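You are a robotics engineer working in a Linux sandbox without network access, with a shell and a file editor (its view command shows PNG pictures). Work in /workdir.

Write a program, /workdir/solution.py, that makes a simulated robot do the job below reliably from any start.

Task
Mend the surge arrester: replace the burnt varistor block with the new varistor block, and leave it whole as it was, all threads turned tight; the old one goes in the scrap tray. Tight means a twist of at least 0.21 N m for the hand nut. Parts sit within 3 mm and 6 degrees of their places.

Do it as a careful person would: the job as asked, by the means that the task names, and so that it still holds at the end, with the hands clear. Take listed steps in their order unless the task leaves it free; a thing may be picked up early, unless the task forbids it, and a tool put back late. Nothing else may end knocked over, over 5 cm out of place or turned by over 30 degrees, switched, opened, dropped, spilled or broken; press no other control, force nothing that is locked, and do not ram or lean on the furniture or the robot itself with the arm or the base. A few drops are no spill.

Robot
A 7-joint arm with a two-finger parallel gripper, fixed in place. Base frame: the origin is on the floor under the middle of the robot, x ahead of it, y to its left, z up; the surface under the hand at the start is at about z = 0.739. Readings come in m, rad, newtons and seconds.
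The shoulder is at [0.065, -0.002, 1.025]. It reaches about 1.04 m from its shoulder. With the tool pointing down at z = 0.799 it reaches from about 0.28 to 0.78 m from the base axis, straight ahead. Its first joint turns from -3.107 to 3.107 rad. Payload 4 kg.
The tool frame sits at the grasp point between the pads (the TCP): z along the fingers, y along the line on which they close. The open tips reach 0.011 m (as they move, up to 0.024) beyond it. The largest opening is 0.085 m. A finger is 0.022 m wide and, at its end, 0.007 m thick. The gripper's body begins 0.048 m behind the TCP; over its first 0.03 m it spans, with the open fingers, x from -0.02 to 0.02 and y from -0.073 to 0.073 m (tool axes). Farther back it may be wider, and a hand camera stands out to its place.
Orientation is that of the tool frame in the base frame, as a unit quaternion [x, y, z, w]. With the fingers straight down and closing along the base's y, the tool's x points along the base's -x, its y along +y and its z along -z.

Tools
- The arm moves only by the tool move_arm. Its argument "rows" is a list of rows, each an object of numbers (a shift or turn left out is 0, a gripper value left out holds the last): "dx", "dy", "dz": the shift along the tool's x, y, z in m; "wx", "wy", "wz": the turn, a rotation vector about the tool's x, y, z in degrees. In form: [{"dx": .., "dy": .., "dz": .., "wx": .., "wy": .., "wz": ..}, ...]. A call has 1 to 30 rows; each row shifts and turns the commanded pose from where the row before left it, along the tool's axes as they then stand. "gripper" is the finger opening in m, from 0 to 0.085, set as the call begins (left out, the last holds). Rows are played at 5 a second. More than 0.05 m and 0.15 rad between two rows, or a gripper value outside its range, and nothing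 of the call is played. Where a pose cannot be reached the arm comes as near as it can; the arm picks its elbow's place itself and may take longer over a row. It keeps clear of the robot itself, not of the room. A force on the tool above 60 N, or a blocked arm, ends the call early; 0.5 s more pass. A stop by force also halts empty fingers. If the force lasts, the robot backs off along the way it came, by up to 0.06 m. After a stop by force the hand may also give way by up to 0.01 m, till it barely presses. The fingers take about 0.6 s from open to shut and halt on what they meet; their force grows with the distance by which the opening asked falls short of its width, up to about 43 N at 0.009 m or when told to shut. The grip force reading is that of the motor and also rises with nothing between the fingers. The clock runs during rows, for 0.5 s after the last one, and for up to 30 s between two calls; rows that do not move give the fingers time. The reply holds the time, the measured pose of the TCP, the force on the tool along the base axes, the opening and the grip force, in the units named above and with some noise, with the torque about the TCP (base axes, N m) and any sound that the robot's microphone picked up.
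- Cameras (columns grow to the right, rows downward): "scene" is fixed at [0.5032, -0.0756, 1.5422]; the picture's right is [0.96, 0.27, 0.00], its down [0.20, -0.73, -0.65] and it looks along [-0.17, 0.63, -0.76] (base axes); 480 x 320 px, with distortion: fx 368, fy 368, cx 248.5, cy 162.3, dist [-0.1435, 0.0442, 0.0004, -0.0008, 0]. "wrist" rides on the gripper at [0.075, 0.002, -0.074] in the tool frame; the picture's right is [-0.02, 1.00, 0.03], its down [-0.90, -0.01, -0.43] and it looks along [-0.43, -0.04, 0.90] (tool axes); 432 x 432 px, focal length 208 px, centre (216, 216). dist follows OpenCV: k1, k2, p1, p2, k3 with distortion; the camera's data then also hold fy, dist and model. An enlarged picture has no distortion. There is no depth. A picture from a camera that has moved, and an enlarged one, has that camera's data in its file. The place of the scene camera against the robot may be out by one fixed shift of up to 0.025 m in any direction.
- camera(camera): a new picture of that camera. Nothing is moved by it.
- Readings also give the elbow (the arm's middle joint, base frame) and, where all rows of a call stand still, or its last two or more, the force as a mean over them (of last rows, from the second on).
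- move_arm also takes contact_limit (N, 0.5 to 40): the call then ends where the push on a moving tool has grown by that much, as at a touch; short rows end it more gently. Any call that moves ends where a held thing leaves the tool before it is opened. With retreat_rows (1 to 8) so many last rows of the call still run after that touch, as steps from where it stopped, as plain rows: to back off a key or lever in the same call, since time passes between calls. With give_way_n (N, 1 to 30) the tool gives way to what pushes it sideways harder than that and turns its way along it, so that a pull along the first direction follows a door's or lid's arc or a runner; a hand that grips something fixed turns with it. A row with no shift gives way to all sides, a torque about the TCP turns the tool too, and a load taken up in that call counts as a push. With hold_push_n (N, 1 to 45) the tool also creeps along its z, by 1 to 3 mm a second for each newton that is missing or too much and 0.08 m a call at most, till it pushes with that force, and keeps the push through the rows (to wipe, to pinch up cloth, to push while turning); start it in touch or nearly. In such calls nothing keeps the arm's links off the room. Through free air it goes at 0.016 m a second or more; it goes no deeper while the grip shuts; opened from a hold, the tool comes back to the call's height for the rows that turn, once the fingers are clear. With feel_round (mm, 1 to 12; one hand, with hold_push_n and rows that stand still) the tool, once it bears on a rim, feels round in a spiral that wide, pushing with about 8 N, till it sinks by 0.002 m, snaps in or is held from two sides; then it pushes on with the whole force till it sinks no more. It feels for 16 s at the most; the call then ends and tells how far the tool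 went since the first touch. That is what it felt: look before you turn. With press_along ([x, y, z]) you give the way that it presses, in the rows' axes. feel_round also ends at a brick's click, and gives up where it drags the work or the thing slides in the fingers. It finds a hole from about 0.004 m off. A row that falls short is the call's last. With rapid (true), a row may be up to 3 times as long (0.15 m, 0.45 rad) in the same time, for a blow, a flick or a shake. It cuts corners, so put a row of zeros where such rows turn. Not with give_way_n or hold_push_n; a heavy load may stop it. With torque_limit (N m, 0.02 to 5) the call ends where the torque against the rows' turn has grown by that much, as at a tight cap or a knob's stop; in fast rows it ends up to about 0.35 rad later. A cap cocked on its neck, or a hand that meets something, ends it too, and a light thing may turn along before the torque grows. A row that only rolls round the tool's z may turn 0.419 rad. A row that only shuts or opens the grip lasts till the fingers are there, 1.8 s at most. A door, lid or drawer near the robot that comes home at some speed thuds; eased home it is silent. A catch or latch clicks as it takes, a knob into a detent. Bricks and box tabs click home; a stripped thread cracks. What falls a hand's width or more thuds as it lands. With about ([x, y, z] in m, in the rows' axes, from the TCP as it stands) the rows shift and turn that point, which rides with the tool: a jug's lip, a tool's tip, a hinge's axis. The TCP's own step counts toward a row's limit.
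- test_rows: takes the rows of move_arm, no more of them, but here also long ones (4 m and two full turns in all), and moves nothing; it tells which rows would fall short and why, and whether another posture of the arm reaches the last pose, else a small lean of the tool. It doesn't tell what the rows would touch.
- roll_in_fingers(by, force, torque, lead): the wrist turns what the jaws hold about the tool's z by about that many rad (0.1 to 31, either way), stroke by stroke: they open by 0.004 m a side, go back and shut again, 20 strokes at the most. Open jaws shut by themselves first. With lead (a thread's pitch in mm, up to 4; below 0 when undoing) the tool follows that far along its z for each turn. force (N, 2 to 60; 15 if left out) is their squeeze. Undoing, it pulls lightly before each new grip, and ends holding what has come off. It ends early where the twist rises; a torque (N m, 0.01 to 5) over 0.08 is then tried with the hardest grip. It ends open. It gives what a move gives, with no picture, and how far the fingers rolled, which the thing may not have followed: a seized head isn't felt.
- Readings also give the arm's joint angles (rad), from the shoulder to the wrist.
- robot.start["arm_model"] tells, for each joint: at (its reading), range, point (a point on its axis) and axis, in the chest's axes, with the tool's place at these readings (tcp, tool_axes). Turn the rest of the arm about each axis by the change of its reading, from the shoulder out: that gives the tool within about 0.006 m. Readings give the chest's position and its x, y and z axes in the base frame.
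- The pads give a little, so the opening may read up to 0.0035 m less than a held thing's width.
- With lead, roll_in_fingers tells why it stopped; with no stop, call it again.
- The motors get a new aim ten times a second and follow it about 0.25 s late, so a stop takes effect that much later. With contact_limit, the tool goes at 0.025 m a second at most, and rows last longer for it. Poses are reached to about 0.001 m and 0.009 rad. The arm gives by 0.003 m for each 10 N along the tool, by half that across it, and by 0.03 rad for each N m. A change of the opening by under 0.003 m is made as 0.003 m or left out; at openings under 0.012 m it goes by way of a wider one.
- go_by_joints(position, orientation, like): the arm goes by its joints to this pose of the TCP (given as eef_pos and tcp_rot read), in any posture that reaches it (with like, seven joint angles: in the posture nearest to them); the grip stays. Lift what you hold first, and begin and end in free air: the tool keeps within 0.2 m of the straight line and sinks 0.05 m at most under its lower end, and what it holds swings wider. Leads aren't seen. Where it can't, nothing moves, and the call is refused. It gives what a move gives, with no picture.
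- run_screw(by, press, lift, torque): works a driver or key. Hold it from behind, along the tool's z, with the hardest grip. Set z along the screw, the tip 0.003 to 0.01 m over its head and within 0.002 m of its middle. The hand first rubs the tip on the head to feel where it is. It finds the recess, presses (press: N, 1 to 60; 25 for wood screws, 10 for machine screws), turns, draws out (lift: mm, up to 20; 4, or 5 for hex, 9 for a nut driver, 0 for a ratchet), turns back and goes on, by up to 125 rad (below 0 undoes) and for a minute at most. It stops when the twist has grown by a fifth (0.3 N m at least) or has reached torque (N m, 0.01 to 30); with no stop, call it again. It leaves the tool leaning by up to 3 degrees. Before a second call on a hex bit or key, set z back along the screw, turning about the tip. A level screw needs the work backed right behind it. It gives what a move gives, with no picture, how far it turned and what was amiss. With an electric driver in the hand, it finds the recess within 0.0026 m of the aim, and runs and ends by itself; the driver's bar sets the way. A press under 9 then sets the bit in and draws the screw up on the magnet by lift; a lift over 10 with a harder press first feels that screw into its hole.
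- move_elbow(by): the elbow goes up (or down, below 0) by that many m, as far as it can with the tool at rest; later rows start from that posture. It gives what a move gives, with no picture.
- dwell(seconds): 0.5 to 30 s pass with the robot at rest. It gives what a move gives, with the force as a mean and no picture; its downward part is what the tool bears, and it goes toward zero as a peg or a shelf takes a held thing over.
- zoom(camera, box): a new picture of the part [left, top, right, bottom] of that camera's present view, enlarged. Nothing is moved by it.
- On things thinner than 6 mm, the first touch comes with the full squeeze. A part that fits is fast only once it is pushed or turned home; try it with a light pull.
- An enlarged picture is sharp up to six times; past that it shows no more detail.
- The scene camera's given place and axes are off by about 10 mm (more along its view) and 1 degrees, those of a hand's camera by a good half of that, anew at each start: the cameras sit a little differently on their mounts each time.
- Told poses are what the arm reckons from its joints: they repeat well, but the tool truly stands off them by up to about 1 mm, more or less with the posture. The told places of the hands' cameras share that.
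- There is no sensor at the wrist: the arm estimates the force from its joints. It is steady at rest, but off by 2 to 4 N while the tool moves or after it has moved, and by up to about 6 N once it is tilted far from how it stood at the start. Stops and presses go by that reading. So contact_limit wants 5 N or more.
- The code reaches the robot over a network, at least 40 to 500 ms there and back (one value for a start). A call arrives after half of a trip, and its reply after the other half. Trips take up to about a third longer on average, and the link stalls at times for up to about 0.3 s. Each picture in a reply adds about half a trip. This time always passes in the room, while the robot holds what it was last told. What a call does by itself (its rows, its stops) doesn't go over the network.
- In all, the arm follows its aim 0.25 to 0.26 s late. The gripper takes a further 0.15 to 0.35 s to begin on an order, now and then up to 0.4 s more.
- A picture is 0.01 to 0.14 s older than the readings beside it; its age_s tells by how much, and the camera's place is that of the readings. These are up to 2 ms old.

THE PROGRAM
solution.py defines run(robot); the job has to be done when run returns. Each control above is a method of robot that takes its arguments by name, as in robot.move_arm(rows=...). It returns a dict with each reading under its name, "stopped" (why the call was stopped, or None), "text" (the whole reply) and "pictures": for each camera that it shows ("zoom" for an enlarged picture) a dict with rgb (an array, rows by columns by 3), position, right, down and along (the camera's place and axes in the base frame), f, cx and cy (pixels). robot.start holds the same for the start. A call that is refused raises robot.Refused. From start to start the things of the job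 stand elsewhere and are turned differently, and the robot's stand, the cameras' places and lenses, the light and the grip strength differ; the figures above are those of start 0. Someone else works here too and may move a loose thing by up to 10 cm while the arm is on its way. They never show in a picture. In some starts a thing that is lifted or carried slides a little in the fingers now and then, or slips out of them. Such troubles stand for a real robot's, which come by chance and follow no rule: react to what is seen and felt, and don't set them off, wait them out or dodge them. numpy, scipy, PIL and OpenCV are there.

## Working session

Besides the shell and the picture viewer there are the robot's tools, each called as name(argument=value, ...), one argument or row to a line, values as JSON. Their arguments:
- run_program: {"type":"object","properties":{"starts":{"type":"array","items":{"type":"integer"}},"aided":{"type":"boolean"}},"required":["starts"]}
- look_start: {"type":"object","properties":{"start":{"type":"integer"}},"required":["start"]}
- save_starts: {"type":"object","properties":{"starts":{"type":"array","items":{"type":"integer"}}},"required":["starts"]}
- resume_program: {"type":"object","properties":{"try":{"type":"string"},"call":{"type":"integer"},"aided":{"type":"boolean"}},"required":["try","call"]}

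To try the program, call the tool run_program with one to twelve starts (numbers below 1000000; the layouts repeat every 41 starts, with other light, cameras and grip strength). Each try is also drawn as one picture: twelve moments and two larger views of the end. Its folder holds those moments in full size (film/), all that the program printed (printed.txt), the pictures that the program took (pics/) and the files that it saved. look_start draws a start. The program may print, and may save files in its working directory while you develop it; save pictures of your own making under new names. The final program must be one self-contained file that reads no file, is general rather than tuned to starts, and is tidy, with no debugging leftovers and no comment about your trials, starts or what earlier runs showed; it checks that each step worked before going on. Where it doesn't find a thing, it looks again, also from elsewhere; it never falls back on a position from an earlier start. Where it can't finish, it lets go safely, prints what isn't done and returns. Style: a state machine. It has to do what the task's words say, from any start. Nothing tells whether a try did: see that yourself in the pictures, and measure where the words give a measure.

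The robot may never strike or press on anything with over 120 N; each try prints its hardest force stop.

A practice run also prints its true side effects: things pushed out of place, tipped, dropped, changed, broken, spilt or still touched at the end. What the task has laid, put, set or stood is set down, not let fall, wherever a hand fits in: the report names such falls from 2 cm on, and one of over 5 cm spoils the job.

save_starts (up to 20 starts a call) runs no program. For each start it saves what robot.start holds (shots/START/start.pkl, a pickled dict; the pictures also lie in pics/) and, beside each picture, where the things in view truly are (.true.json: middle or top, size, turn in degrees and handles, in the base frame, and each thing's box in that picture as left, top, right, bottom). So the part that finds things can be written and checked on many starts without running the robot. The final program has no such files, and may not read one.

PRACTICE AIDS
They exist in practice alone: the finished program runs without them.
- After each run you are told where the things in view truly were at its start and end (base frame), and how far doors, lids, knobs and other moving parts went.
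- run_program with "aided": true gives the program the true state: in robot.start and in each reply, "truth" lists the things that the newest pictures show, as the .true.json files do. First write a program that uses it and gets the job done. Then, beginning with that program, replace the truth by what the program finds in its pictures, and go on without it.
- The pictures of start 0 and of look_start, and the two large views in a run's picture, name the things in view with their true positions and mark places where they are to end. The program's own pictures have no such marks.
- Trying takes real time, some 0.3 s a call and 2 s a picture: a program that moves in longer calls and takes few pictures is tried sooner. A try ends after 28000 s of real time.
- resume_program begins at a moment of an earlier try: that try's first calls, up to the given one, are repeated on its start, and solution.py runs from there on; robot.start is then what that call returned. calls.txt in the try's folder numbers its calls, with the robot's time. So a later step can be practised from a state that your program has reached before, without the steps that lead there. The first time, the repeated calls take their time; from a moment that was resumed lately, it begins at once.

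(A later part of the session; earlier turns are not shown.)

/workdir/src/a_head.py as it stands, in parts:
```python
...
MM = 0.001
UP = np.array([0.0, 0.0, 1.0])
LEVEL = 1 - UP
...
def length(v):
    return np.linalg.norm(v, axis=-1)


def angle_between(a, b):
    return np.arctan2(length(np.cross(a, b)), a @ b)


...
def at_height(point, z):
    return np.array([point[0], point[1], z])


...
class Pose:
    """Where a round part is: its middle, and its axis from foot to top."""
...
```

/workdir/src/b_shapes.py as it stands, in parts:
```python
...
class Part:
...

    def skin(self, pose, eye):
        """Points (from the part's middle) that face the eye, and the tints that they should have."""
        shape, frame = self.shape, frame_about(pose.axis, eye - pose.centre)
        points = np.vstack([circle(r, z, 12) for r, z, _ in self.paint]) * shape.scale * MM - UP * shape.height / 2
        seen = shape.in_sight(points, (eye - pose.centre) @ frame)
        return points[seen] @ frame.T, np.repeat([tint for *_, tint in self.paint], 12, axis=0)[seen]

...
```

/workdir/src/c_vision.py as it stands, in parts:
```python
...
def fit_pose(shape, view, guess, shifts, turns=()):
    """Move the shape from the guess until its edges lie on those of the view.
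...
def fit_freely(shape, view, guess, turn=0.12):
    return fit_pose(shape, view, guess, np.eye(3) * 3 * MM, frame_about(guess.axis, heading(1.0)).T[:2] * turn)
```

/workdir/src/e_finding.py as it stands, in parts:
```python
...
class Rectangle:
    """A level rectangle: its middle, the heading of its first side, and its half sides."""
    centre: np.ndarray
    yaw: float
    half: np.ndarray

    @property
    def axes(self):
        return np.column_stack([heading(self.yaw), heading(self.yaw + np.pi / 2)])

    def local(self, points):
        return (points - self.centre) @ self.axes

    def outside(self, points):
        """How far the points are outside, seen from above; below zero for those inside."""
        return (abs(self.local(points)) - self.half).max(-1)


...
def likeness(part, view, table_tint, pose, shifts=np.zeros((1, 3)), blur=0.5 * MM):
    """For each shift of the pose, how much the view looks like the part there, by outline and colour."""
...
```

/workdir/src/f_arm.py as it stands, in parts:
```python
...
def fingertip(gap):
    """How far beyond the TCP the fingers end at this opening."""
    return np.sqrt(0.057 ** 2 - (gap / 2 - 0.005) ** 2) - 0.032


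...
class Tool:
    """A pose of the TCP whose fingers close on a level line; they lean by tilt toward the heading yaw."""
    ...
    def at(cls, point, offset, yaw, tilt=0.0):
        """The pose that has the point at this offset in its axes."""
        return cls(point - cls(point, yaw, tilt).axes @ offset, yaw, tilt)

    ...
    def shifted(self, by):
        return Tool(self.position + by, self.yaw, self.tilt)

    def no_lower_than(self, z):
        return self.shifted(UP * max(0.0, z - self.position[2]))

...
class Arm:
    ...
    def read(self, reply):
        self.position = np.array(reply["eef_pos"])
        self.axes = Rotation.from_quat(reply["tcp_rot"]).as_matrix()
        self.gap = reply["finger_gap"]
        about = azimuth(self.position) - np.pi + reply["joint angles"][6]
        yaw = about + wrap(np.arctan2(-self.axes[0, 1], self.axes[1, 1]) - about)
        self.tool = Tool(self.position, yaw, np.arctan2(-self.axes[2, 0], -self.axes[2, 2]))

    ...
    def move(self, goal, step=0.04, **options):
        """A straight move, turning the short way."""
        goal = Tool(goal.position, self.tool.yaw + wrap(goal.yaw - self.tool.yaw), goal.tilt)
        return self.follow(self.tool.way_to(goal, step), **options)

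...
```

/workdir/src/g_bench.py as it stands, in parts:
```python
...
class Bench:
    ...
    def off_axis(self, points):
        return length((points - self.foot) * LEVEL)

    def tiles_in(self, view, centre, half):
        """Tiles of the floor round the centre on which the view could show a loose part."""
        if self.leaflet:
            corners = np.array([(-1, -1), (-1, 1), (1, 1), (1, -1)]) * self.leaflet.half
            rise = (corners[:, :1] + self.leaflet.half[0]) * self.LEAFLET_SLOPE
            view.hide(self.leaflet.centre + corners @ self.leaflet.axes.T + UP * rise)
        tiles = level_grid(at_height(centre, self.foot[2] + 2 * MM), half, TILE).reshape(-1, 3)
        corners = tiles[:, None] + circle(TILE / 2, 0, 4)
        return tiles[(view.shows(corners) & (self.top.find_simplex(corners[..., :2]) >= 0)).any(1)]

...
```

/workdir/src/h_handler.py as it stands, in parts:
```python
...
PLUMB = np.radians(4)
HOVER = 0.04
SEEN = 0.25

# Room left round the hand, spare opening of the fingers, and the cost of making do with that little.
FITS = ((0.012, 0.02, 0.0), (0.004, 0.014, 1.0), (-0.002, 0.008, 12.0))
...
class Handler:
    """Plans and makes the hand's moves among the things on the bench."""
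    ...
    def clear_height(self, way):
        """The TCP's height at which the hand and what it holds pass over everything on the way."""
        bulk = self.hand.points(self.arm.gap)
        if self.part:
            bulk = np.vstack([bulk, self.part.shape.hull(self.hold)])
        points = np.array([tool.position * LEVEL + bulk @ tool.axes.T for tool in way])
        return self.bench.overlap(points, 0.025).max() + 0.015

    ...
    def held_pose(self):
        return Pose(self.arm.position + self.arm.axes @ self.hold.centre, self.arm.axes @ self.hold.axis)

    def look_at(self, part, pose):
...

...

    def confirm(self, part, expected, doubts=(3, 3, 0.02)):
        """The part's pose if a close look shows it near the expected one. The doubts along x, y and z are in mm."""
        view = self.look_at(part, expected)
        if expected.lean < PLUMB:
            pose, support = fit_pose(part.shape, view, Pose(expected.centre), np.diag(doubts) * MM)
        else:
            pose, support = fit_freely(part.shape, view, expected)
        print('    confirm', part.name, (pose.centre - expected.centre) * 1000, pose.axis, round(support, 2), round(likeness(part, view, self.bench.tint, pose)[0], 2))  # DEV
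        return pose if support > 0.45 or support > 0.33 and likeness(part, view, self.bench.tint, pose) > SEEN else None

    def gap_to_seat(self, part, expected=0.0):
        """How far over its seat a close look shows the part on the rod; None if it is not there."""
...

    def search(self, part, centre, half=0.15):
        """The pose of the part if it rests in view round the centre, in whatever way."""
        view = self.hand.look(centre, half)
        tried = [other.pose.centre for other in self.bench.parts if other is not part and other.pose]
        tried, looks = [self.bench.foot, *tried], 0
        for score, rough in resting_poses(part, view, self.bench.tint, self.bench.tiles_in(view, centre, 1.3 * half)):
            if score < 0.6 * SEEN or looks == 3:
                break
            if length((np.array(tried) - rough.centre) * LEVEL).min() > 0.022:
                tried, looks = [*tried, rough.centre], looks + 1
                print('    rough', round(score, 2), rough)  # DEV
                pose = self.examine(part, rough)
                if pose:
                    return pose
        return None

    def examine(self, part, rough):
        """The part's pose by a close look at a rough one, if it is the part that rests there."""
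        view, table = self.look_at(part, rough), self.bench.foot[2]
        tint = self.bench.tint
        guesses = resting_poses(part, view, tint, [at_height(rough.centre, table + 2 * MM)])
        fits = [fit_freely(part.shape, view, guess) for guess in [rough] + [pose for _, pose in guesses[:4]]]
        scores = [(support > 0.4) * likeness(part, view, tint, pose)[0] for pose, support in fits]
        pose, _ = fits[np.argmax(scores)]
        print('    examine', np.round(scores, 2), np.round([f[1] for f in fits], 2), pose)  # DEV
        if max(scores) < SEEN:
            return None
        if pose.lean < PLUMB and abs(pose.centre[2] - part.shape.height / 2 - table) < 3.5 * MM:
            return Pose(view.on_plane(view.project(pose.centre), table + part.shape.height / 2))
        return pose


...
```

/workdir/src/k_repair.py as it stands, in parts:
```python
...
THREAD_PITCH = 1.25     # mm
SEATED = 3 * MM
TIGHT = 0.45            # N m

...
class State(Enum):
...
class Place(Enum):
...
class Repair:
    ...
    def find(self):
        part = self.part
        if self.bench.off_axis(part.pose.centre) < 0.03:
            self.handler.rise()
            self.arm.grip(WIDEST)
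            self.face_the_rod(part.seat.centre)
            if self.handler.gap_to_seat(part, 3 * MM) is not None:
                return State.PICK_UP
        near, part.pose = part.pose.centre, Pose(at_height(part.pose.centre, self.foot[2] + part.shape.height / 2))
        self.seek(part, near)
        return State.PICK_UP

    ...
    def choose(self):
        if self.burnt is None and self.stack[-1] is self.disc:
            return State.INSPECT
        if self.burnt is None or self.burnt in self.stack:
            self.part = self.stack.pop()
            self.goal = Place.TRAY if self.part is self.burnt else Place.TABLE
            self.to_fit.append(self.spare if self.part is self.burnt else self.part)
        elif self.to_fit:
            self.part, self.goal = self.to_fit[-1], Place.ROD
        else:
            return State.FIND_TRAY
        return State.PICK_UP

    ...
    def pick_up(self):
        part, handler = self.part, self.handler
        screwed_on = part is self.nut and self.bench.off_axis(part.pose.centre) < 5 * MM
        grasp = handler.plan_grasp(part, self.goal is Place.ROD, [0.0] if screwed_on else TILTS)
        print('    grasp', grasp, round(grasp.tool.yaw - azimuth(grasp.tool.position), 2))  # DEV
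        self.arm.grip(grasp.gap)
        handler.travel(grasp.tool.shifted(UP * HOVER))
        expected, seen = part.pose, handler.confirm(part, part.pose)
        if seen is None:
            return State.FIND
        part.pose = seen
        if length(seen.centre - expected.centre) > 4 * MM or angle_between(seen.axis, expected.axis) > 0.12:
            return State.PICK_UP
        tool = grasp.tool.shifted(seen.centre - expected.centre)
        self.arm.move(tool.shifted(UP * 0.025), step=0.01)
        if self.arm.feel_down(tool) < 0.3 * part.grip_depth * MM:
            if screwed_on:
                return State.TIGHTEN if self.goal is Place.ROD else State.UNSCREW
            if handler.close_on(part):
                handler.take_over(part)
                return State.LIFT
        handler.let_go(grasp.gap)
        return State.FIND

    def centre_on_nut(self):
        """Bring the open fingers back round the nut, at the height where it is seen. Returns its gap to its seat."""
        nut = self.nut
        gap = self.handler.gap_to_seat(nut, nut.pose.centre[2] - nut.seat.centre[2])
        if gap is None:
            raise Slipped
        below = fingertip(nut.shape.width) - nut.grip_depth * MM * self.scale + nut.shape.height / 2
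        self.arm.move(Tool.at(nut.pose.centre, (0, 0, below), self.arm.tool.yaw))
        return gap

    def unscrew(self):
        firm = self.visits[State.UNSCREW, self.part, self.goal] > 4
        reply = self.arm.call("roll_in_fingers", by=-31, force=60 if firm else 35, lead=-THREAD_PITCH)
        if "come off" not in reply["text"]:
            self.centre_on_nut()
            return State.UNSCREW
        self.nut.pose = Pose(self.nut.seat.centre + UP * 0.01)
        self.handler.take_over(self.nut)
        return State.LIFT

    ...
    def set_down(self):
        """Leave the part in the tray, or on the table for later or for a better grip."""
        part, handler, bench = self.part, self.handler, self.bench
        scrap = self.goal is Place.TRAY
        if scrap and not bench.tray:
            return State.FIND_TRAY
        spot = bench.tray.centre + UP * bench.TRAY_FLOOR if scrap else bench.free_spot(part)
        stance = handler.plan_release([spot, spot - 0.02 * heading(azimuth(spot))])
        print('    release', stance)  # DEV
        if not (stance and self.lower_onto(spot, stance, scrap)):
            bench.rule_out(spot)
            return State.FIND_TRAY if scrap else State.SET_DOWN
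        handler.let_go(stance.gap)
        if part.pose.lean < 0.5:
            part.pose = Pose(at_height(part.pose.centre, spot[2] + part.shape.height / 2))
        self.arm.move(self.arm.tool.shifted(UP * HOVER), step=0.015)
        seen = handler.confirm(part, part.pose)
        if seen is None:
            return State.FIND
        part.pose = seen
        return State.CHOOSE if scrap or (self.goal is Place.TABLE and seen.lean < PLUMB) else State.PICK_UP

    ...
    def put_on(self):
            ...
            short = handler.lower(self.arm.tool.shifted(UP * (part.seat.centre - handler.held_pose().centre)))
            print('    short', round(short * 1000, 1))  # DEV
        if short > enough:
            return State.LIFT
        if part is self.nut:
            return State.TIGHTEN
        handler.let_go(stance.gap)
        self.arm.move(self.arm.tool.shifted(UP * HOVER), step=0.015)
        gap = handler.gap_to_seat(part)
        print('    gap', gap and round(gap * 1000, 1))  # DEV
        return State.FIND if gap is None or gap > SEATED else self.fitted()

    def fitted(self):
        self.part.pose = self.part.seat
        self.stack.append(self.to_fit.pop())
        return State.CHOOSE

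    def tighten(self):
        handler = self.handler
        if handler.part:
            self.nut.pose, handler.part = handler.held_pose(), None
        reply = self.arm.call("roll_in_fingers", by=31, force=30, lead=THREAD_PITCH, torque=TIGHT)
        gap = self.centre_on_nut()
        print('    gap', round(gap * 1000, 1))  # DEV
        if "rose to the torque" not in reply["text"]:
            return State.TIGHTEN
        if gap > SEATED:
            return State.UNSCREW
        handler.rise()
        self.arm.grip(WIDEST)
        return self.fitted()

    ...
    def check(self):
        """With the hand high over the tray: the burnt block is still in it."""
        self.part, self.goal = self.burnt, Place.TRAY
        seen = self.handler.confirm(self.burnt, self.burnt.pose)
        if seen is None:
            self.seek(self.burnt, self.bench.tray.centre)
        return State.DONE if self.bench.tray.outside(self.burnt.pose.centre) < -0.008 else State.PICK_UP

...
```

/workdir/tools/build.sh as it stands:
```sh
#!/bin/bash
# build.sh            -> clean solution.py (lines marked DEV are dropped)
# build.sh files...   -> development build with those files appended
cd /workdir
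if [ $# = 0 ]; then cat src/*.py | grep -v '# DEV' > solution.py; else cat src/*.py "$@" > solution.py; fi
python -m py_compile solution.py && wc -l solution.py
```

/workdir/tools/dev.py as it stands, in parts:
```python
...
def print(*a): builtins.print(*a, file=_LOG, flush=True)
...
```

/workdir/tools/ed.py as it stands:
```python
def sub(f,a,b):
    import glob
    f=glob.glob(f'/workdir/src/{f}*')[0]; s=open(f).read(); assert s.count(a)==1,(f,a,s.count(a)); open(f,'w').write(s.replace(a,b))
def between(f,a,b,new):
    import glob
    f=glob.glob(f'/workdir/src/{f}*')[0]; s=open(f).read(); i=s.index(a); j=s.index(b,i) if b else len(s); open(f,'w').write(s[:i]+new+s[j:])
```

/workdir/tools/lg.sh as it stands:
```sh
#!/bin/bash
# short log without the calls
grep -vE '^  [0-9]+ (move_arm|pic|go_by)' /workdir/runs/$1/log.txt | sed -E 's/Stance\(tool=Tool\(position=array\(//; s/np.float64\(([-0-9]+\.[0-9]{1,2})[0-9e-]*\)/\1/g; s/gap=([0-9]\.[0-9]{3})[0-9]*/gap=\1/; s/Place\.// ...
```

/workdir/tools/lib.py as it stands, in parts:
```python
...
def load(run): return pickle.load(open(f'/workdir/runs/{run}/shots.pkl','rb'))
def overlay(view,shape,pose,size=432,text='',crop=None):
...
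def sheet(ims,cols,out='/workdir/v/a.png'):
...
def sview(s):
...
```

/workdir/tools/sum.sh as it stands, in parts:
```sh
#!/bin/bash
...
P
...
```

```bash
cd /workdir && tools/sum.sh 013; for s in 2 11 13 7; do echo == $s; grep -E "STATE PUT_ON|INJECT|felt|feel_round|short" runs/013_start$s/log.txt | sed -E "s/Stance.*//; s/ q \[[^]]*\]//; s/\{'hold[^}]*\}//; s/STATE PUT_ON//; s/Place.ROD//; s/ p \[[^]]*\]//; s/  +/ /g" | cut -c1-200 | tr '\n' '|' | sed 's/| \(new\|sound\|pressure\|porcelain\|end\|hand\)/\n\1/g' | cut -c1-420; echo; done
```

```text
2 OK un 3 ti 4 short 82.1 0.3 57.2 -0.7 35.3 -0.3 -0.9 24.2 0.2 11.5 8.2 gap -0.3 -0.2 0.2 -0.5 0.1 5.2 3.0 0.4 -0.5 ['PICK_UP housing TABLEx2', 'LIFT housing TABLEx2', 'FIND housing TABLEx1'] ['The porcelain housing slipped out of the fingers.'] CPU 35
7 OK un 4 ti 4 short -0.2 86.5 0.1 -0.3 -0.1 86.1 -0.6 25.0 0.0 13.1 8.7 gap -0.6 0.0 -0.6 0.2 -0.4 0.4 5.5 2.8 0.2 0.7 ['PICK_UP nut TABLEx2', 'LIFT nut TABLEx2', 'SET_DOWN nut TABLEx2', 'FIND nut TABLEx1', 'PICK_UP new block RODx2', 'FIND new block RODx1'] ['The hand nut slipped out of the fingers.'] CPU 60
11 OK un 3 ti 3 short 80.5 0.5 -0.0 34.7 -0.2 -0.9 23.6 0.2 11.7 6.1 gap 0.3 -0.3 0.1 -0.4 0.1 2.9 0.7 -0.8 ['PICK_UP new block RODx2'] [] CPU 42
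13 OK un 4 ti 3 short 88.4 -0.3 -0.1 38.5 -0.1 -0.7 26.5 0.4 8.0 gap 0.2 -0.4 -0.1 -1.2 0.3 4.9 2.1 -0.6 ['PICK_UP disc RODx2', 'FIND disc RODx1'] [] CPU 41
== 2
 new varistor block | INJECT offset [-0.8548 3.0961 0. ]| short 82.1 of 82.2 | 154 move_arm 1 t 429.1 F [-1.3, 0.3, -0.6] g 0.0308 ['the tool went since the first touch: [0.0004, -0.0033, -0.0798]']| felt [-0.067 0.337 2.3941]| short 0.3
sound varistor block | INJECT offset [ 2.3861 -0.4528 0. ]| short 57.2 of 59.1 | 172 move_arm 1 t 461.2 F [-0.3, -0.3, -2.0] g 0.0308 stopped in row 1: it sank and bears again, or is held from two sides; the commanded pose is now the measured o ['the tool went since the first tou| felt [ 0.6515 0.5661 -0.6778]| short -0.7
pressure disc | INJECT offset [-2.4778 0.701 0. ]| short 35.3 of 36.0 | 190 move_arm 1 t 495.2 F [0.1, 0.2, 0.2] g 0.0308 stopped in row 1: it sank and bears again, or is held from two sides; the commanded pose is now the measured o ['the tool went since the first touch:| felt [ 0.4893 -0.7035 -0.0963]| short -0.3
porcelain housing | INJECT offset [ 1.2271 -1.6645 0. ]| short -0.9 of 105.3 
end plate | INJECT offset [-3.3299 1.0738 0. ]| short 24.2 of 24.3 | 224 move_arm 1 t 552.6 F [-0.2, 0.6, -0.4] g 0.0484 stopped in row 1: it sank and bears again, or is held from two sides; the commanded pose is now the measured o ['the tool went since the first touc| felt [-0.8465 0.004 0.1656]| short 0.2
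hand nut | INJECT offset [1.6855 1.6401 0. ]| short 11.5 of 12.7 | 242 move_arm 1 t 583.4 F [-0.9, -0.2, 0.5] g 0.0276 stopped in row 1: it sank and bears again, or is held from two sides; the commanded pose is now the measured o ['the tool went since the first touc| felt [0.4626 0.3367 8.5908]| short 8.2|

== 11
 new varistor block | INJECT offset [1.9249 2.5712 0. ]| short 80.5 of 80.6 | 147 move_arm 1 t 448.0 F [0.1, 0.6, -1.2] g 0.03 ['the tool went since the first touch: [-0.0006, -0.0029, -0.08]']| felt [ 1.0837 -0.1216 0.5945]| short 0.5
sound varistor block | INJECT offset [ 1.1025 -2.164 0. ]| short -0.0 of 58.0 
pressure disc | INJECT offset [-0.9624 2.3885 0. ]| short 34.7 of 35.3 | 180 move_arm 1 t 506.1 F [-1.7, -0.2, 0.5] g 0.03 stopped in row 1: it sank and bears again, or is held from two sides; the commanded pose is now the measured o ['the tool went since the first touch:| felt [ 0.6366 0.1488 -0.187 ]| short -0.2
porcelain housing | INJECT offset [-0.565 -1.9892 0. ]| short -0.9 of 103.2 
end plate | INJECT offset [-1.1893 3.2904 0. ]| short 23.6 of 23.8 | 214 move_arm 1 t 563.1 F [-0.1, -0.8, 0.4] g 0.0472 stopped in row 1: it sank and bears again, or is held from two sides; the commanded pose is now the measured o ['the tool went since the first touc| felt [-0.6636 0.812 0.2159]| short 0.2
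hand nut | INJECT offset [ 2.3287 -0.3288 0. ]| short 11.7 of 12.5 | 232 move_arm 1 t 592.1 F [-0.5, -0.4, 0.1] g 0.0265 stopped in row 1: it sank and bears again, or is held from two sides; the commanded pose is now the measured o ['the tool went since the first touc| felt [ 0.2574 -0.0357 5.9133]| short 6.1|

== 13
 new varistor block | INJECT offset [ 2.9924 -1.1669 0. ]| short 88.4 of 88.7 | 145 move_arm 1 t 494.1 F [1.3, -1.1, 4.0] g 0.0333 ['the tool went since the first touch: [-0.0007, 0.0, -0.0787]']| felt [ 0.8269 -0.5464 7.9857]| short -0.3
sound varistor block | INJECT offset [-1.7902 -1.6413 0. ]| short -0.1 of 63.8 
pressure disc | INJECT offset [2.0439 1.5663 0. ]| short 38.5 of 38.9 | 189 move_arm 1 t 573.9 F [1.0, -0.7, 4.4] g 0.0329 stopped in row 1: it sank and bears again, or is held from two sides; the commanded pose is now the measured o ['the tool went since the first touch| felt [ 0.9974 -0.4662 -0.0706]| short -0.1
porcelain housing | INJECT offset [-2.0679 0.0123 0. ]| short -0.7 of 113.6 
end plate | INJECT offset [2.8523 2.0262 0. ]| short 26.5 of 26.2 | 223 move_arm 1 t 631.1 F [0.2, -1.0, 1.6] g 0.0521 stopped in row 1: it sank and bears again, or is held from two sides; the commanded pose is now the measured o ['the tool went since the first touch| felt [ 0.3042 -0.7424 0.3798]| short 0.4
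hand nut | INJECT offset [ 0.3061 -2.3318 0. ]| short 8.0 of 13.7 |

== 7
 new varistor block | INJECT offset [-1.9412 2.5589 0. ]| short -0.2 of 112.6 
sound varistor block | INJECT offset [2.3841 0.4636 0. ]| short 86.5 of 87.9 | 204 move_arm 1 t 613.6 F [-2.5, 2.0, 1.1] g 0.0328 | felt [1.1303 0.189 5.5211]| short 0.1
sound varistor block | INJECT offset [-2.5612 -0.267 0. ]| short -0.3 of 63.2 
pressure disc | INJECT offset [ 1.7565 -1.0913 0. ]| short -0.1 of 38.5 
porcelain housing | INJECT offset [-3.4908 -0.2366 0. ]| short 86.1 of 112.6 | 252 move_arm 1 t 702.1 F [1.2, 1.5, -2.1] g 0.0463 ['the tool went since the first touch: [0.0043, 0.0, -0.0801]']| felt [-0.5733 0.8668 5.7948]| short -0.6
end plate | INJECT offset [0.9578 2.1479 0. ]| short 25.0 of 26.0 | 270 move_arm 1 t 729.5 F [1.1, 1.2, 1.1] g 0.0512 stopped in row 1: it sank and bears again, or is held from two sides; the commanded pose is now the measured o ['the tool went since the first touch:| felt [0.647 0.3787 0.0199]| short 0.0
hand nut | INJECT offset [ 3.2263 -1.2536 0. ]| short 13.1 of 13.6 | 288 move_arm 1 t 762.2 F [0.3, 0.3, 1.7] g 0.0288 stopped in row 1: it sank and bears again, or is held from two sides; the commanded pose is now the measured o ['the tool went since the first touch:| felt [0.3104 0.0944 8.5253]| short 8.7|
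```

```bash
cd /workdir && for f in runs/01[0-9]_*/log.txt; do python - $f <<'E'
import sys,re
L=open(sys.argv[1]).read().split('\n'); st=''
for i,l in enumerate(L):
    if l.startswith('STATE'): st=l
    if 'left the tool' in l:
        print(sys.argv[1][5:17],st[6:],re.sub(r' q \[.*?\]| F \[.*?\]','',l)[:130])
        for m in L[i+1:i+40]:
            if m.startswith(('    examine','    confirm')): print('      ',re.sub(' +',' ',m)[:170])
            if m.startswith('STATE LIFT'): break
E
done
```

```text
012_start12/ PUT_ON pressure disc Place.ROD   137 move_arm 15  t 399.2 p [0.5485, 0.117, 0.8685] g 0.0175 stopped in row 5: the held thing left the tool; the commanded pose i
        examine [0.46 0.46 0.27 0.28 0.26] Pose(centre=array([0.5583, 0.1211, 0.7451]), axis=array([-0.0243, -0.0208, 0.9995]))
        confirm pressure disc [-0.51 1.7608 0.0014] [0. 0. 1.] 0.55 0.54
012_start12/ PUT_ON pressure disc Place.ROD   152 move_arm 14  t 420.8 p [0.5586, 0.1219, 0.8779] g 0.0181 stopped in row 5: the held thing left the tool; the commanded pose 
        examine [0.43 0.43 0.27 0.27 0.27] Pose(centre=array([0.5561, 0.1214, 0.7465]), axis=array([-0.0212, -0.0158, 0.9996]))
        confirm pressure disc [-0.9871 1.8071 -0.0037] [0. 0. 1.] 0.58 0.51
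        examine [0.42 0.42 0.25 0.08 0.23] Pose(centre=array([0.5538, 0.121 , 0.7498]), axis=array([-0.0581, 0.0427, 0.9974]))
        confirm pressure disc [ 4.3706 -0.7426 -9.432 ] [-0.0126 -0.0014 0.9999] 0.87 0.71
012_start5/l PUT_ON end plate Place.ROD   201 move_arm 14  t 615.2 p [0.5883, 0.2767, 0.9378] g 0.0403 stopped in row 8: the held thing left the tool; the commanded pose 
        examine [0.59 0.61 0.59 0.33 0.18] Pose(centre=array([0.5855, 0.3014, 0.7767]), axis=array([0.6968, 0.7172, 0.0029]))
        confirm end plate [ 0.0863 -0.7461 -0.0055] [0.7085 0.7057 0.0108] 0.65 0.54
013_start2/l LIFT porcelain housing Place.TABLE   73 move_arm 14 {'contact_limit': 25} t 285.2 p [0.1673, 0.5844, 0.8881] g 0.0308 stopped in row 5: the held thing left the tool;
        confirm porcelain housing [ 0.4564 1.5463 -3.428 ] [0. 0. 1.] 0.56 0.43
        confirm porcelain housing [ 0.175 1.3797 -0.0006] [0. 0. 1.] 0.59 0.39
013_start7/l SET_DOWN hand nut Place.TABLE   53 move_arm 10 {'contact_limit': 7} t 331.4 p [0.1898, 0.5841, 0.7785] g 0.0 stopped in row 6: the held thing left the tool; the
        examine [0.55 0.55 0.3 0. 0. ] [0.52 0.52 0.41 0.23 0.23] Pose(centre=array([0.1933, 0.5908, 0.7446]), axis=array([-0.0593, -0.0052, 0.9982]))
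        confirm hand nut [-1.0529 -0.901 0.0018] [0. 0. 1.] 0.47 0.62
```

```bash
cd /workdir && python - <<'E'
import sys; sys.path.insert(0,'tools')
from ed import *
between('h_','    def confirm(self','    def search','''    def confirm(self, part, expected):
        """Whether a close look shows the part near the expected pose. If so, its pose is brought up to date."""
        view, on_rod = self.look_at(part, expected), self.bench.is_on_rod(expected)
        pose, support = fit_pose(part.shape, view, expected, np.diag((0.5, 0.5, 3) if on_rod else (3, 3, 0.02)) * MM)
        print('    confirm', part.name, (pose.centre - expected.centre) * 1000, round(support, 2), round(likeness(part, view, self.bench.tint, pose)[0], 2))  # DEV
        if not on_rod:
            free, better = fit_freely(part.shape, view, pose)
            if better > support + 0.08:
                print('    free', (free.centre - expected.centre) * 1000, free.axis, round(better, 2))  # DEV
                pose, support = Pose(free.centre, free.axis if free.lean > PLUMB else UP), better
        elif not self.bench.is_on_rod(pose) or pose.centre[2] < part.seat.centre[2] - SEATED:
            return False
        if support < 0.33 or support < 0.45 and likeness(part, view, self.bench.tint, pose) < SEEN:
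            return False
        part.pose = Pose(at_height(self.bench.foot, pose.centre[2])) if on_rod else pose
        return True

''')
sub('h_','SEEN = 0.25\n','SEEN = 0.25\nSEATED = 3 * MM\n')
sub('k_','SEATED = 3 * MM\n','')
sub('h_','if pose.lean < PLUMB and abs(pose.centre[2] - part.shape.height / 2 - table) < 3.5 * MM:','if pose.lean < 2 * PLUMB and pose.centre[2] - part.shape.height / 2 - table < 0.012:')
sub('g_','''    def tiles_in(''','''    def is_on_rod(self, pose):
        return self.off_axis(pose.centre) < 4 * MM

    def tiles_in(''')
sub('b_','''    def skin(self''','''    @property
    def gap(self):
        """How far it is over its seat."""
        return self.pose.centre[2] - self.seat.centre[2]

    def skin(self''')
sub('k_','if self.handler.gap_to_seat(part, 3 * MM) is not None:','if self.handler.confirm(part, Pose(part.seat.centre + UP * 3 * MM)):')
sub('k_','self.bench.off_axis(part.pose.centre) < 5 * MM','self.bench.is_on_rod(part.pose)')
between('k_','        expected, seen = part.pose, handler.confirm','        self.arm.move(tool.shifted(UP * 0.025)','''        expected = part.pose
        if not handler.confirm(part, expected):
            return State.FIND
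        shift = part.pose.centre - expected.centre
        if length(shift) > 4 * MM or angle_between(part.pose.axis, expected.axis) > 0.12:
            return State.PICK_UP
        tool = grasp.tool.shifted(shift)
''')
between('k_','    def centre_on_nut','    def unscrew','''    def centre_on_nut(self):
        """Bring the open fingers back round the nut, at the height where it is seen."""
        nut = self.nut
        if not self.handler.confirm(nut, nut.pose):
            raise Slipped
        below = fingertip(nut.shape.width) - nut.grip_depth * MM * self.scale + nut.shape.height / 2
        self.arm.move(Tool.at(nut.pose.centre, (0, 0, below), self.arm.tool.yaw))

''')
sub('k_','''        seen = handler.confirm(part, part.pose)
        if seen is None:
            return State.FIND
        part.pose = seen
        return State.CHOOSE if scrap or (self.goal is Place.TABLE and seen.lean < PLUMB) else State.PICK_UP''','''        if not handler.confirm(part, part.pose):
            return State.FIND
        return State.CHOOSE if scrap or (self.goal is Place.TABLE and part.pose.lean < PLUMB) else State.PICK_UP''')
sub('k_','''        gap = handler.gap_to_seat(part)
        print('    gap', gap and round(gap * 1000, 1))  # DEV
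        return State.FIND if gap is None or gap > SEATED else self.fitted()
''','''        return self.fitted() if handler.confirm(part, part.seat) and part.gap < SEATED else State.FIND
''')
sub('k_','''        self.part.pose = self.part.seat
''','''        print('    gap', round(self.part.gap * 1000, 1))  # DEV
        self.part.pose = self.part.seat
''')
sub('k_','''        gap = self.centre_on_nut()
        print('    gap', round(gap * 1000, 1))  # DEV
''','''        self.centre_on_nut()
''')
sub('k_','if gap > SEATED:','if self.nut.gap > SEATED:')
sub('k_','''        seen = self.handler.confirm(self.burnt, self.burnt.pose)
        if seen is None:
''','''        if not self.handler.confirm(self.burnt, self.burnt.pose):
''')
E
cat > tools/inj_drop.py <<'E'

# drops made on purpose, to practise the recovery
_travel = Handler.travel; _D = {}
def _travel2(self, goal):
    if 'plan' not in _D:
        _D['rng'] = r = np.random.default_rng(int(self.bench.foot[0] * 1e6))
        _D['plan'] = set(r.choice(len(self.bench.parts), 4, replace=False, p=np.array([.2, .5, 1, 1, 1.5, 1, 2, 1]) / 8.2).tolist()); _D['n'] = Counter()
    r = _D['rng']
    if self.part and self.bench.parts.index(self.part) in _D['plan'] and length((goal.position - self.arm.position) * LEVEL) > 0.05 and (r.random() < 0.5 or 'PUT_ON' in _G['state']):
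        _D['plan'].discard(self.bench.parts.index(self.part))
        share = r.uniform(0.1, 0.9); s = self.arm.tool
        mid = Tool(at_height(s.position + (goal.position - s.position) * share, max(s.position[2], goal.position[2])), s.yaw, s.tilt + r.choice([0, 0.25, -0.3]))
        _travel(self, mid.no_lower_than(self.clear_height([mid])))
        print('INJECT drop', self.part.name, round(share, 2), self.held_pose())
        self.arm.robot.move_arm(rows=[{'dx': 0.01}] * 3, gripper=min(0.085, self.part.shape.width + 0.02))
        raise Slipped
    _travel(self, goal)
Handler.travel = _travel2
E
cat > tools/drops.py <<'E'
import sys,re,glob,pickle,numpy as np
for d in sorted(glob.glob(f'/workdir/runs/{sys.argv[1]}_start*')):
    L=open(d+'/log.txt').read().split('\n'); sh=pickle.load(open(d+'/shots.pkl','rb'))
    for i,l in enumerate(L):
        if 'slipped out' in l:
            name=l[4:].split(' slipped')[0]; seq=[]; tr=None; key=name.replace('new ','').replace('sound ','')
            for m in L[i+1:]:
                if m.startswith('STATE'):
                    if 'CHOOSE' in m: break
                    seq.append(m.split()[1][:2] if 'PUT' not in m else 'ON')
                if ' pic ' in m and 'LI' not in seq:
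                    s=sh[int(m.split()[2])]; c=[t for t in s['truth'] or [] if t['name']==key]
                    if c: tr=min(c,key=lambda t:np.linalg.norm(t['centre']-s['point'])); tr=(tr['centre'],tr['tilt'])
                if m.startswith('Stopped'): seq.append(m[:60])
            print(d.split('start')[1],'inj' if any('INJECT' in x for x in L[i-3:i]) else 'nat',name,tr,' '.join(seq))
E
tools/build.sh tools/dev.py tools/inj_drop.py
```

```text
1486 solution.py
```

run_program(
  starts=[15,16,17,18,19,41,45,51],
  aided=true,
)

```text
start 15: the program ran to its end; ended at 313 s after 77 calls; force stops 0; side effects: none; picture: runs/014_start15/film.png
truly, at the start (base frame, m): varistor block middle [0.559, 0.131, 0.744], turned -12.0 degrees; porcelain housing middle [0.417, 0.461, 0.802], turned -46.0 degrees; end plate middle [0.417, 0.461, 0.849], turned -46.0 degrees; hand nut middle [0.417, 0.461, 0.864], turned 179.0 degrees; scrap tray top [0.673, 0.208, 0.736], turned -50.0 degrees
truly, at the end (base frame, m): varistor block middle [0.559, 0.131, 0.744], turned -12.0 degrees; porcelain housing middle [0.417, 0.461, 0.802], turned -46.0 degrees; end plate middle [0.417, 0.461, 0.849], turned -46.0 degrees; hand nut middle [0.354, 0.429, 0.744], turned -146.0 degrees; scrap tray top [0.673, 0.208, 0.736], turned -50.0 degrees; leaflet middle [0.586, 0.668, 0.873], turned -48.0 degrees

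start 16: the program ran to its end; ended at 726 s after 216 calls; force stops 0; side effects: sa block2 on the floor; picture: runs/014_start16/film.png
truly, at the start (base frame, m): varistor block middle [0.512, 0.184, 0.747], turned -160.0 degrees; porcelain housing middle [0.488, 0.48, 0.808], turned -56.0 degrees; end plate middle [0.488, 0.48, 0.858], turned -56.0 degrees; hand nut middle [0.488, 0.48, 0.874], turned 42.0 degrees; scrap tray top [0.612, 0.37, 0.739], turned -42.0 degrees
truly, at the end (base frame, m): varistor block middle [0.488, 0.48, 0.778], turned -56.0 degrees; varistor block middle [0.337, 0.464, 0.747], turned -52.0 degrees; pressure disc middle [0.496, 0.266, 0.741], turned -95.0 degrees; porcelain housing middle [0.28, 0.539, 0.777], turned -36.0 degrees; end plate middle [0.413, 0.337, 0.741], turned -61.0 degrees; hand nut middle [0.364, 0.4, 0.744], turned -131.0 degrees; burnt varistor block middle [0.616, 0.371, 0.751], turned -41.0 degrees; scrap tray top [0.612, 0.37, 0.739], turned -42.0 degrees; scrap tray middle [0.612, 0.37, 0.751], turned -42.0 degrees; leaflet middle [0.683, 0.641, 0.865], turned -59.0 degrees

start 17: the program ran to its end; ended at 991 s after 339 calls; force stops 0; side effects: none; picture: runs/014_start17/film.png
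truly, at the start (base frame, m): varistor block middle [0.535, 0.351, 0.748], turned 132.0 degrees; porcelain housing middle [0.432, 0.437, 0.807], turned -45.0 degrees; end plate middle [0.432, 0.437, 0.855], turned -45.0 degrees; hand nut middle [0.432, 0.437, 0.87], turned 112.0 degrees; scrap tray top [0.638, 0.2, 0.74], turned -85.0 degrees; scrap tray middle [0.638, 0.2, 0.752], turned -85.0 degrees
truly, at the end (base frame, m): porcelain housing middle [0.431, 0.437, 0.807], turned 57.0 degrees; end plate middle [0.432, 0.437, 0.854], turned -42.0 degrees; hand nut middle [0.432, 0.437, 0.869], turned -132.0 degrees; burnt varistor block middle [0.643, 0.2, 0.752], turned -69.0 degrees; scrap tray top [0.638, 0.2, 0.74], turned -85.0 degrees; scrap tray middle [0.638, 0.2, 0.752], turned -85.0 degrees

start 18: the program ran to its end; ended at 799 s after 252 calls; force stops 0; side effects: sa cap was dropped, not set down; sa disc was dropped, not set down; sa block2 was dropped, not set down; picture: runs/014_start18/film.png
truly, at the start (base frame, m): varistor block middle [0.139, 0.501, 0.745], turned 67.0 degrees; porcelain housing middle [0.018, 0.609, 0.802], turned -6.0 degrees; end plate middle [0.018, 0.609, 0.847], turned -6.0 degrees; hand nut middle [0.018, 0.609, 0.864], turned 88.0 degrees; scrap tray top [0.346, 0.585, 0.737], turned 18.0 degrees; scrap tray middle [0.346, 0.585, 0.748], turned 18.0 degrees
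truly, at the end (base frame, m): porcelain housing middle [0.018, 0.608, 0.802], turned -6.0 degrees; end plate middle [0.018, 0.609, 0.847], turned 123.0 degrees; hand nut middle [0.018, 0.609, 0.861], turned -69.0 degrees; burnt varistor block middle [0.347, 0.586, 0.749], turned -21.0 degrees; scrap tray top [0.346, 0.585, 0.737], turned 18.0 degrees; scrap tray middle [0.346, 0.585, 0.748], turned 18.0 degrees

start 19: the program ran to its end; ended at 1015 s after 370 calls; force stops 0; side effects: sa housing was dropped, not set down; sa disc was dropped, not set down; sa cap was dropped, not set down; picture: runs/014_start19/film.png
truly, at the start (base frame, m): varistor block middle [0.276, 0.338, 0.76], turned -126.0 degrees; porcelain housing middle [0.317, 0.513, 0.822], turned -42.0 degrees; end plate middle [0.317, 0.513, 0.872], turned -42.0 degrees; hand nut middle [0.317, 0.513, 0.889], turned -104.0 degrees; scrap tray top [0.446, 0.302, 0.752], turned -171.0 degrees; scrap tray middle [0.446, 0.302, 0.764], turned -171.0 degrees
truly, at the end (base frame, m): porcelain housing middle [0.318, 0.514, 0.822], turned -96.0 degrees; end plate middle [0.317, 0.513, 0.872], turned -40.0 degrees; hand nut middle [0.317, 0.513, 0.887], turned -171.0 degrees; burnt varistor block middle [0.449, 0.302, 0.765], turned -98.0 degrees; scrap tray top [0.446, 0.302, 0.752], turned -171.0 degrees; scrap tray middle [0.446, 0.302, 0.764], turned -171.0 degrees

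start 41: the program ran to its end; ended at 760 s after 249 calls; force stops 0; side effects: none; picture: runs/014_start41/film.png
truly, at the start (base frame, m): varistor block middle [0.408, 0.442, 0.751], turned -158.0 degrees; porcelain housing middle [0.331, 0.532, 0.807], turned -41.0 degrees; end plate middle [0.331, 0.532, 0.853], turned -41.0 degrees; hand nut middle [0.331, 0.532, 0.869], turned -28.0 degrees; scrap tray top [0.584, 0.378, 0.743], turned -34.0 degrees
truly, at the end (base frame, m): porcelain housing middle [0.331, 0.532, 0.807], turned -40.0 degrees; end plate middle [0.331, 0.532, 0.853], turned -43.0 degrees; hand nut middle [0.331, 0.532, 0.867], turned -132.0 degrees; burnt varistor block middle [0.585, 0.379, 0.755], turned -128.0 degrees; scrap tray top [0.584, 0.378, 0.743], turned -34.0 degrees; scrap tray middle [0.584, 0.378, 0.754], turned -34.0 degrees

start 45: the program ran to its end; ended at 868 s after 283 calls; force stops 0; side effects: none; picture: runs/014_start45/film.png
truly, at the start (base frame, m): varistor block middle [0.481, -0.376, 0.758], turned -19.0 degrees; porcelain housing middle [0.642, -0.081, 0.817], turned -102.0 degrees; end plate middle [0.642, -0.081, 0.864], turned -102.0 degrees; hand nut middle [0.642, -0.081, 0.881], turned 77.0 degrees; scrap tray top [0.52, -0.208, 0.75], turned -130.0 degrees; scrap tray middle [0.52, -0.208, 0.762], turned -130.0 degrees
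truly, at the end (base frame, m): porcelain housing middle [0.643, -0.081, 0.817], turned -101.0 degrees; end plate middle [0.642, -0.081, 0.864], turned -122.0 degrees; hand nut middle [0.642, -0.081, 0.879], turned -115.0 degrees; burnt varistor block middle [0.351, -0.382, 0.762], turned -104.0 degrees; scrap tray top [0.351, -0.378, 0.75], turned -5.0 degrees; scrap tray middle [0.351, -0.378, 0.762], turned -5.0 degrees

start 51: the program ran to its end; ended at 941 s after 405 calls; force stops 0; side effects: none; picture: runs/014_start51/film.png
truly, at the start (base frame, m): varistor block middle [0.187, 0.394, 0.761], turned 117.0 degrees; porcelain housing middle [0.273, 0.523, 0.818], turned -43.0 degrees; end plate middle [0.273, 0.523, 0.864], turned -43.0 degrees; hand nut middle [0.273, 0.523, 0.878], turned -43.0 degrees; scrap tray top [0.448, 0.382, 0.753], turned -13.0 degrees; scrap tray middle [0.448, 0.382, 0.765], turned -13.0 degrees
truly, at the end (base frame, m): pressure disc middle [0.272, 0.523, 0.852], turned -43.0 degrees; porcelain housing middle [0.272, 0.524, 0.818], turned 62.0 degrees; end plate middle [0.065, 0.607, 0.755], turned -20.0 degrees; hand nut middle [0.137, 0.596, 0.758], turned -30.0 degrees; burnt varistor block middle [0.451, 0.382, 0.765], turned -134.0 degrees; scrap tray top [0.448, 0.382, 0.753], turned -13.0 degrees; scrap tray middle [0.448, 0.382, 0.765], turned -13.0 degrees; leaflet middle [0.465, 0.672, 0.878], turned -40.0 degrees
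```

```bash
cd /workdir && python tools/drops.py 014; grep -hE "Stopped|CRASH|HINDERED|REFUSED" runs/014_*/log.txt | cut -c1-100; cat runs/014_start18/printed.txt | tail -5
```

```text
15 inj hand nut ([0.354, 0.429, 0.744], 37) FI PI Stopped, as the hand cannot get at the hand nut. Not done: t
16 inj end plate ([0.405, 0.438, 0.741], 0) FI PI LI SE
16 inj new varistor block ([0.488, 0.48, 0.778], 0) FI Stopped, as the new varistor block was not found. Not done: 
17 inj hand nut ([0.339, 0.503, 0.745], 0) FI PI LI SE
17 inj new varistor block ([0.498, 0.384, 0.752], 90) FI PI LI ON SE PI LI ON
17 nat porcelain housing ([0.292, 0.471, 0.765], 90) FI PI PI LI ON SE PI LI ON SE PI LI ON
17 inj end plate ([0.285, 0.416, 0.742], 0) FI PI LI ON
18 inj new varistor block None FI PI LI ON
18 inj pressure disc ([0.122, 0.57, 0.739], 180) FI PI LI ON
18 inj end plate ([-0.036, 0.535, 0.739], 0) FI PI LI ON
19 inj porcelain housing ([0.043, 0.545, 0.778], 90) FI PI LI SE
19 inj pressure disc ([0.112, 0.576, 0.754], 0) FI PI LI SE
19 inj end plate ([0.176, 0.552, 0.754], 0) FI PI LI ON
19 inj hand nut ([0.148, 0.419, 0.757], 180) FI PI PI LI ON SE PI LI ON SE PI LI ON TI TI TI
41 inj pressure disc ([0.242, 0.422, 0.745], 0) FI PI LI SE
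41 inj end plate ([0.161, 0.501, 0.745], 0) FI PI LI ON
41 inj hand nut ([0.235, 0.426, 0.748], 0) FI PI LI ON TI TI TI
45 inj hand nut ([0.818, 0.016, 0.755], 0) FI PI LI SE
45 inj end plate ([0.539, 0.014, 0.752], 0) FI PI LI SE
45 inj burnt varistor block None FI PI LI SE FI SE
45 inj new varistor block ([0.579, -0.223, 0.758], 0) FI PI LI ON
51 inj new varistor block ([0.235, 0.374, 0.761], 0) FI PI LI ON
51 nat sound varistor block ([0.283, 0.38, 0.761], 0) FI PI LI ON
51 nat porcelain housing ([0.07, 0.466, 0.777], 90) FI PI LI ON SE PI LI ON SE PI LI ON
51 inj end plate ([0.065, 0.607, 0.755], 0) FI PI FI PI PI FI PI PI FI PI FI PI FI PI FI PI PI FI PI FI PI Stopped, as the step PICK_UP keeps failing. Not done: the en
Stopped, as the hand cannot get at the hand nut. Not done: the burnt block is not in the scrap tray;
Stopped, as the new varistor block was not found. Not done: the new varistor block is not fitted; th
  REFUSED go_by_joints it found no way there; nothing moved
Stopped, as the step PICK_UP keeps failing. Not done: the end plate is not fitted; the hand nut is n
```

```bash
cd /workdir && python - <<'E'
exec(open('/workdir/tools/lib.py').read())
last=None
for i,s in enumerate(load('014_start45')):
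    for t in s['truth'] or []:
        if 'top' in t and t['top']!=last: print(i,s['tag'],t['top'],t['yaw']); last=t['top']
E
tools/lg.sh 014_start15 | tail -8; tools/lg.sh 014_start51 | grep -A26 "INJECT drop end"; rm -f v/a.png; python - <<'E'
exec(open('/workdir/tools/lib.py').read())
ims=[]
for k,ii in (('014_start15',(-2,-1)),('014_start51',(-6,-5,-4,-3,-2,-1))):
    sh=load(k)
    for i in ii: ims.append(overlay(sview(sh[i]),None,None,320,f'{k} {i} {sh[i]["tag"]}'))
sheet(ims,4)
E
```

```text
0 SURVEY  [0.52, -0.208, 0.75] -130.0
53 LIFT burnt varistor block [0.351, -0.378, 0.75] -5.0
INJECT drop hand nut 0.64 Pose(centre=([0.324, 0.427, 0.894]), axis=([-0.000, -0.002, 1. ]))
The hand nut slipped out of the fingers.
STATE FIND hand nut TABLE
 rough 0.35 Pose(centre=([0.355, 0.424, 0.742]), axis=([0., 0., 1.]))
 examine [0.39 0.39 0. 0. 0. ] [0.52 0.52 0.31 0.24 0.18] Pose(centre=([0.356, 0.429, 0.739]), axis=([-0.071, -0.536, 0.840]))
STATE PICK_UP hand nut TABLE
Stopped, as the hand cannot get at the hand nut. Not done: the burnt block is not in the scrap tray; the hand nut is not fitted.
CPU 43
INJECT drop end plate 0.47 Pose(centre=([0.190, 0.505, 0.905]), axis=([ 0.002, -0.005, 1. ]))
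The end plate slipped out of the fingers.
STATE FIND end plate ROD
 rough 0.26 Pose(centre=([0.195, 0.548, 0.774]), axis=([-0.809 , 0.587, 0. ]))
 examine [0. 0. 0. 0. 0.] [0.32 0.19 0.34 0.13 0.07] Pose(centre=([0.200, 0.545, 0.775]), axis=([-0.734 , 0.679 , 0.016]))
 rough 0.26 Pose(centre=([0.265, 0.498, 0.774]), axis=([0.309 , 0.951, 0. ]))
 examine [0. 0. 0. 0. 0.] [0.18 0.22 0.2 0.2 0.24] Pose(centre=([0.264 , 0.500, 0.771 ]), axis=([ 0.298, 0.953, -0.046]))
 rough 0.24 Pose(centre=([0.289, 0.496, 0.774]), axis=([-0.309 , 0.951, 0. ]))
 examine [0. 0. 0. 0. 0.] [0.27 0.23 0.23 0.14 0.23] Pose(centre=([0.288, 0.498, 0.776]), axis=([-0.367, 0.928, 0.057]))
 rough 0.68 Pose(centre=([0.239, 0.494, 0.774]), axis=([0.587, 0.809 , 0. ]))
 examine [0.71 0.71 0.24 0. 0.71] [0.67 0.67 0.4 0.23 0.66] Pose(centre=([0.238, 0.493, 0.775]), axis=([ 0.681, 0.728, -0.069]))
STATE PICK_UP end plate ROD
 grasp [0.235, 0.490, 0.789 ]), yaw=0.81, tilt=0.34), gap=0.06, cost=6.76) -0.41
 confirm end plate [-0.327 2.645 0.002] 0.08 0.05
 free [7.068 3.899 3.141] [0.667 0.654 0.354] 0.25
STATE FIND end plate ROD
 rough 0.3 Pose(centre=([0.195, 0.542, 0.774]), axis=([-0.809 , 0.587, 0. ]))
 examine [0. 0. 0. 0. 0.] [0.3 0.24 0.32 0.13 0.06] Pose(centre=([0.200, 0.543, 0.775]), axis=([-0.722, 0.687, 0.072]))
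 rough 0.29 Pose(centre=([0.219, 0.486, 0.774]), axis=([0.809 , 0.587, 0. ]))
 examine [0.5 0.5 0.59 0. 0. ] [0.42 0.42 0.56 0.21 0.1 ] Pose(centre=([0.228, 0.494, 0.770]), axis=([0.633, 0.668, 0.388]))
STATE PICK_UP end plate ROD
 grasp [0.225, 0.491, 0.785 ]), yaw=0.81, tilt=0.34), gap=0.06, cost=25.50) -0.43
 confirm end plate [-2.493 -5.244 -0.001] 0.13 0.07
 free [ -5.455 -10.09 0.542] [0.471 0.499 0.726] 0.49
STATE PICK_UP end plate ROD
 grasp [0.221, 0.482, 0.786]), yaw=3.95, tilt=-0.17), gap=0.06, cost=5.17) 2.71
 confirm end plate [ 0.721 1.355 -0.000] 0.04 0.03
```

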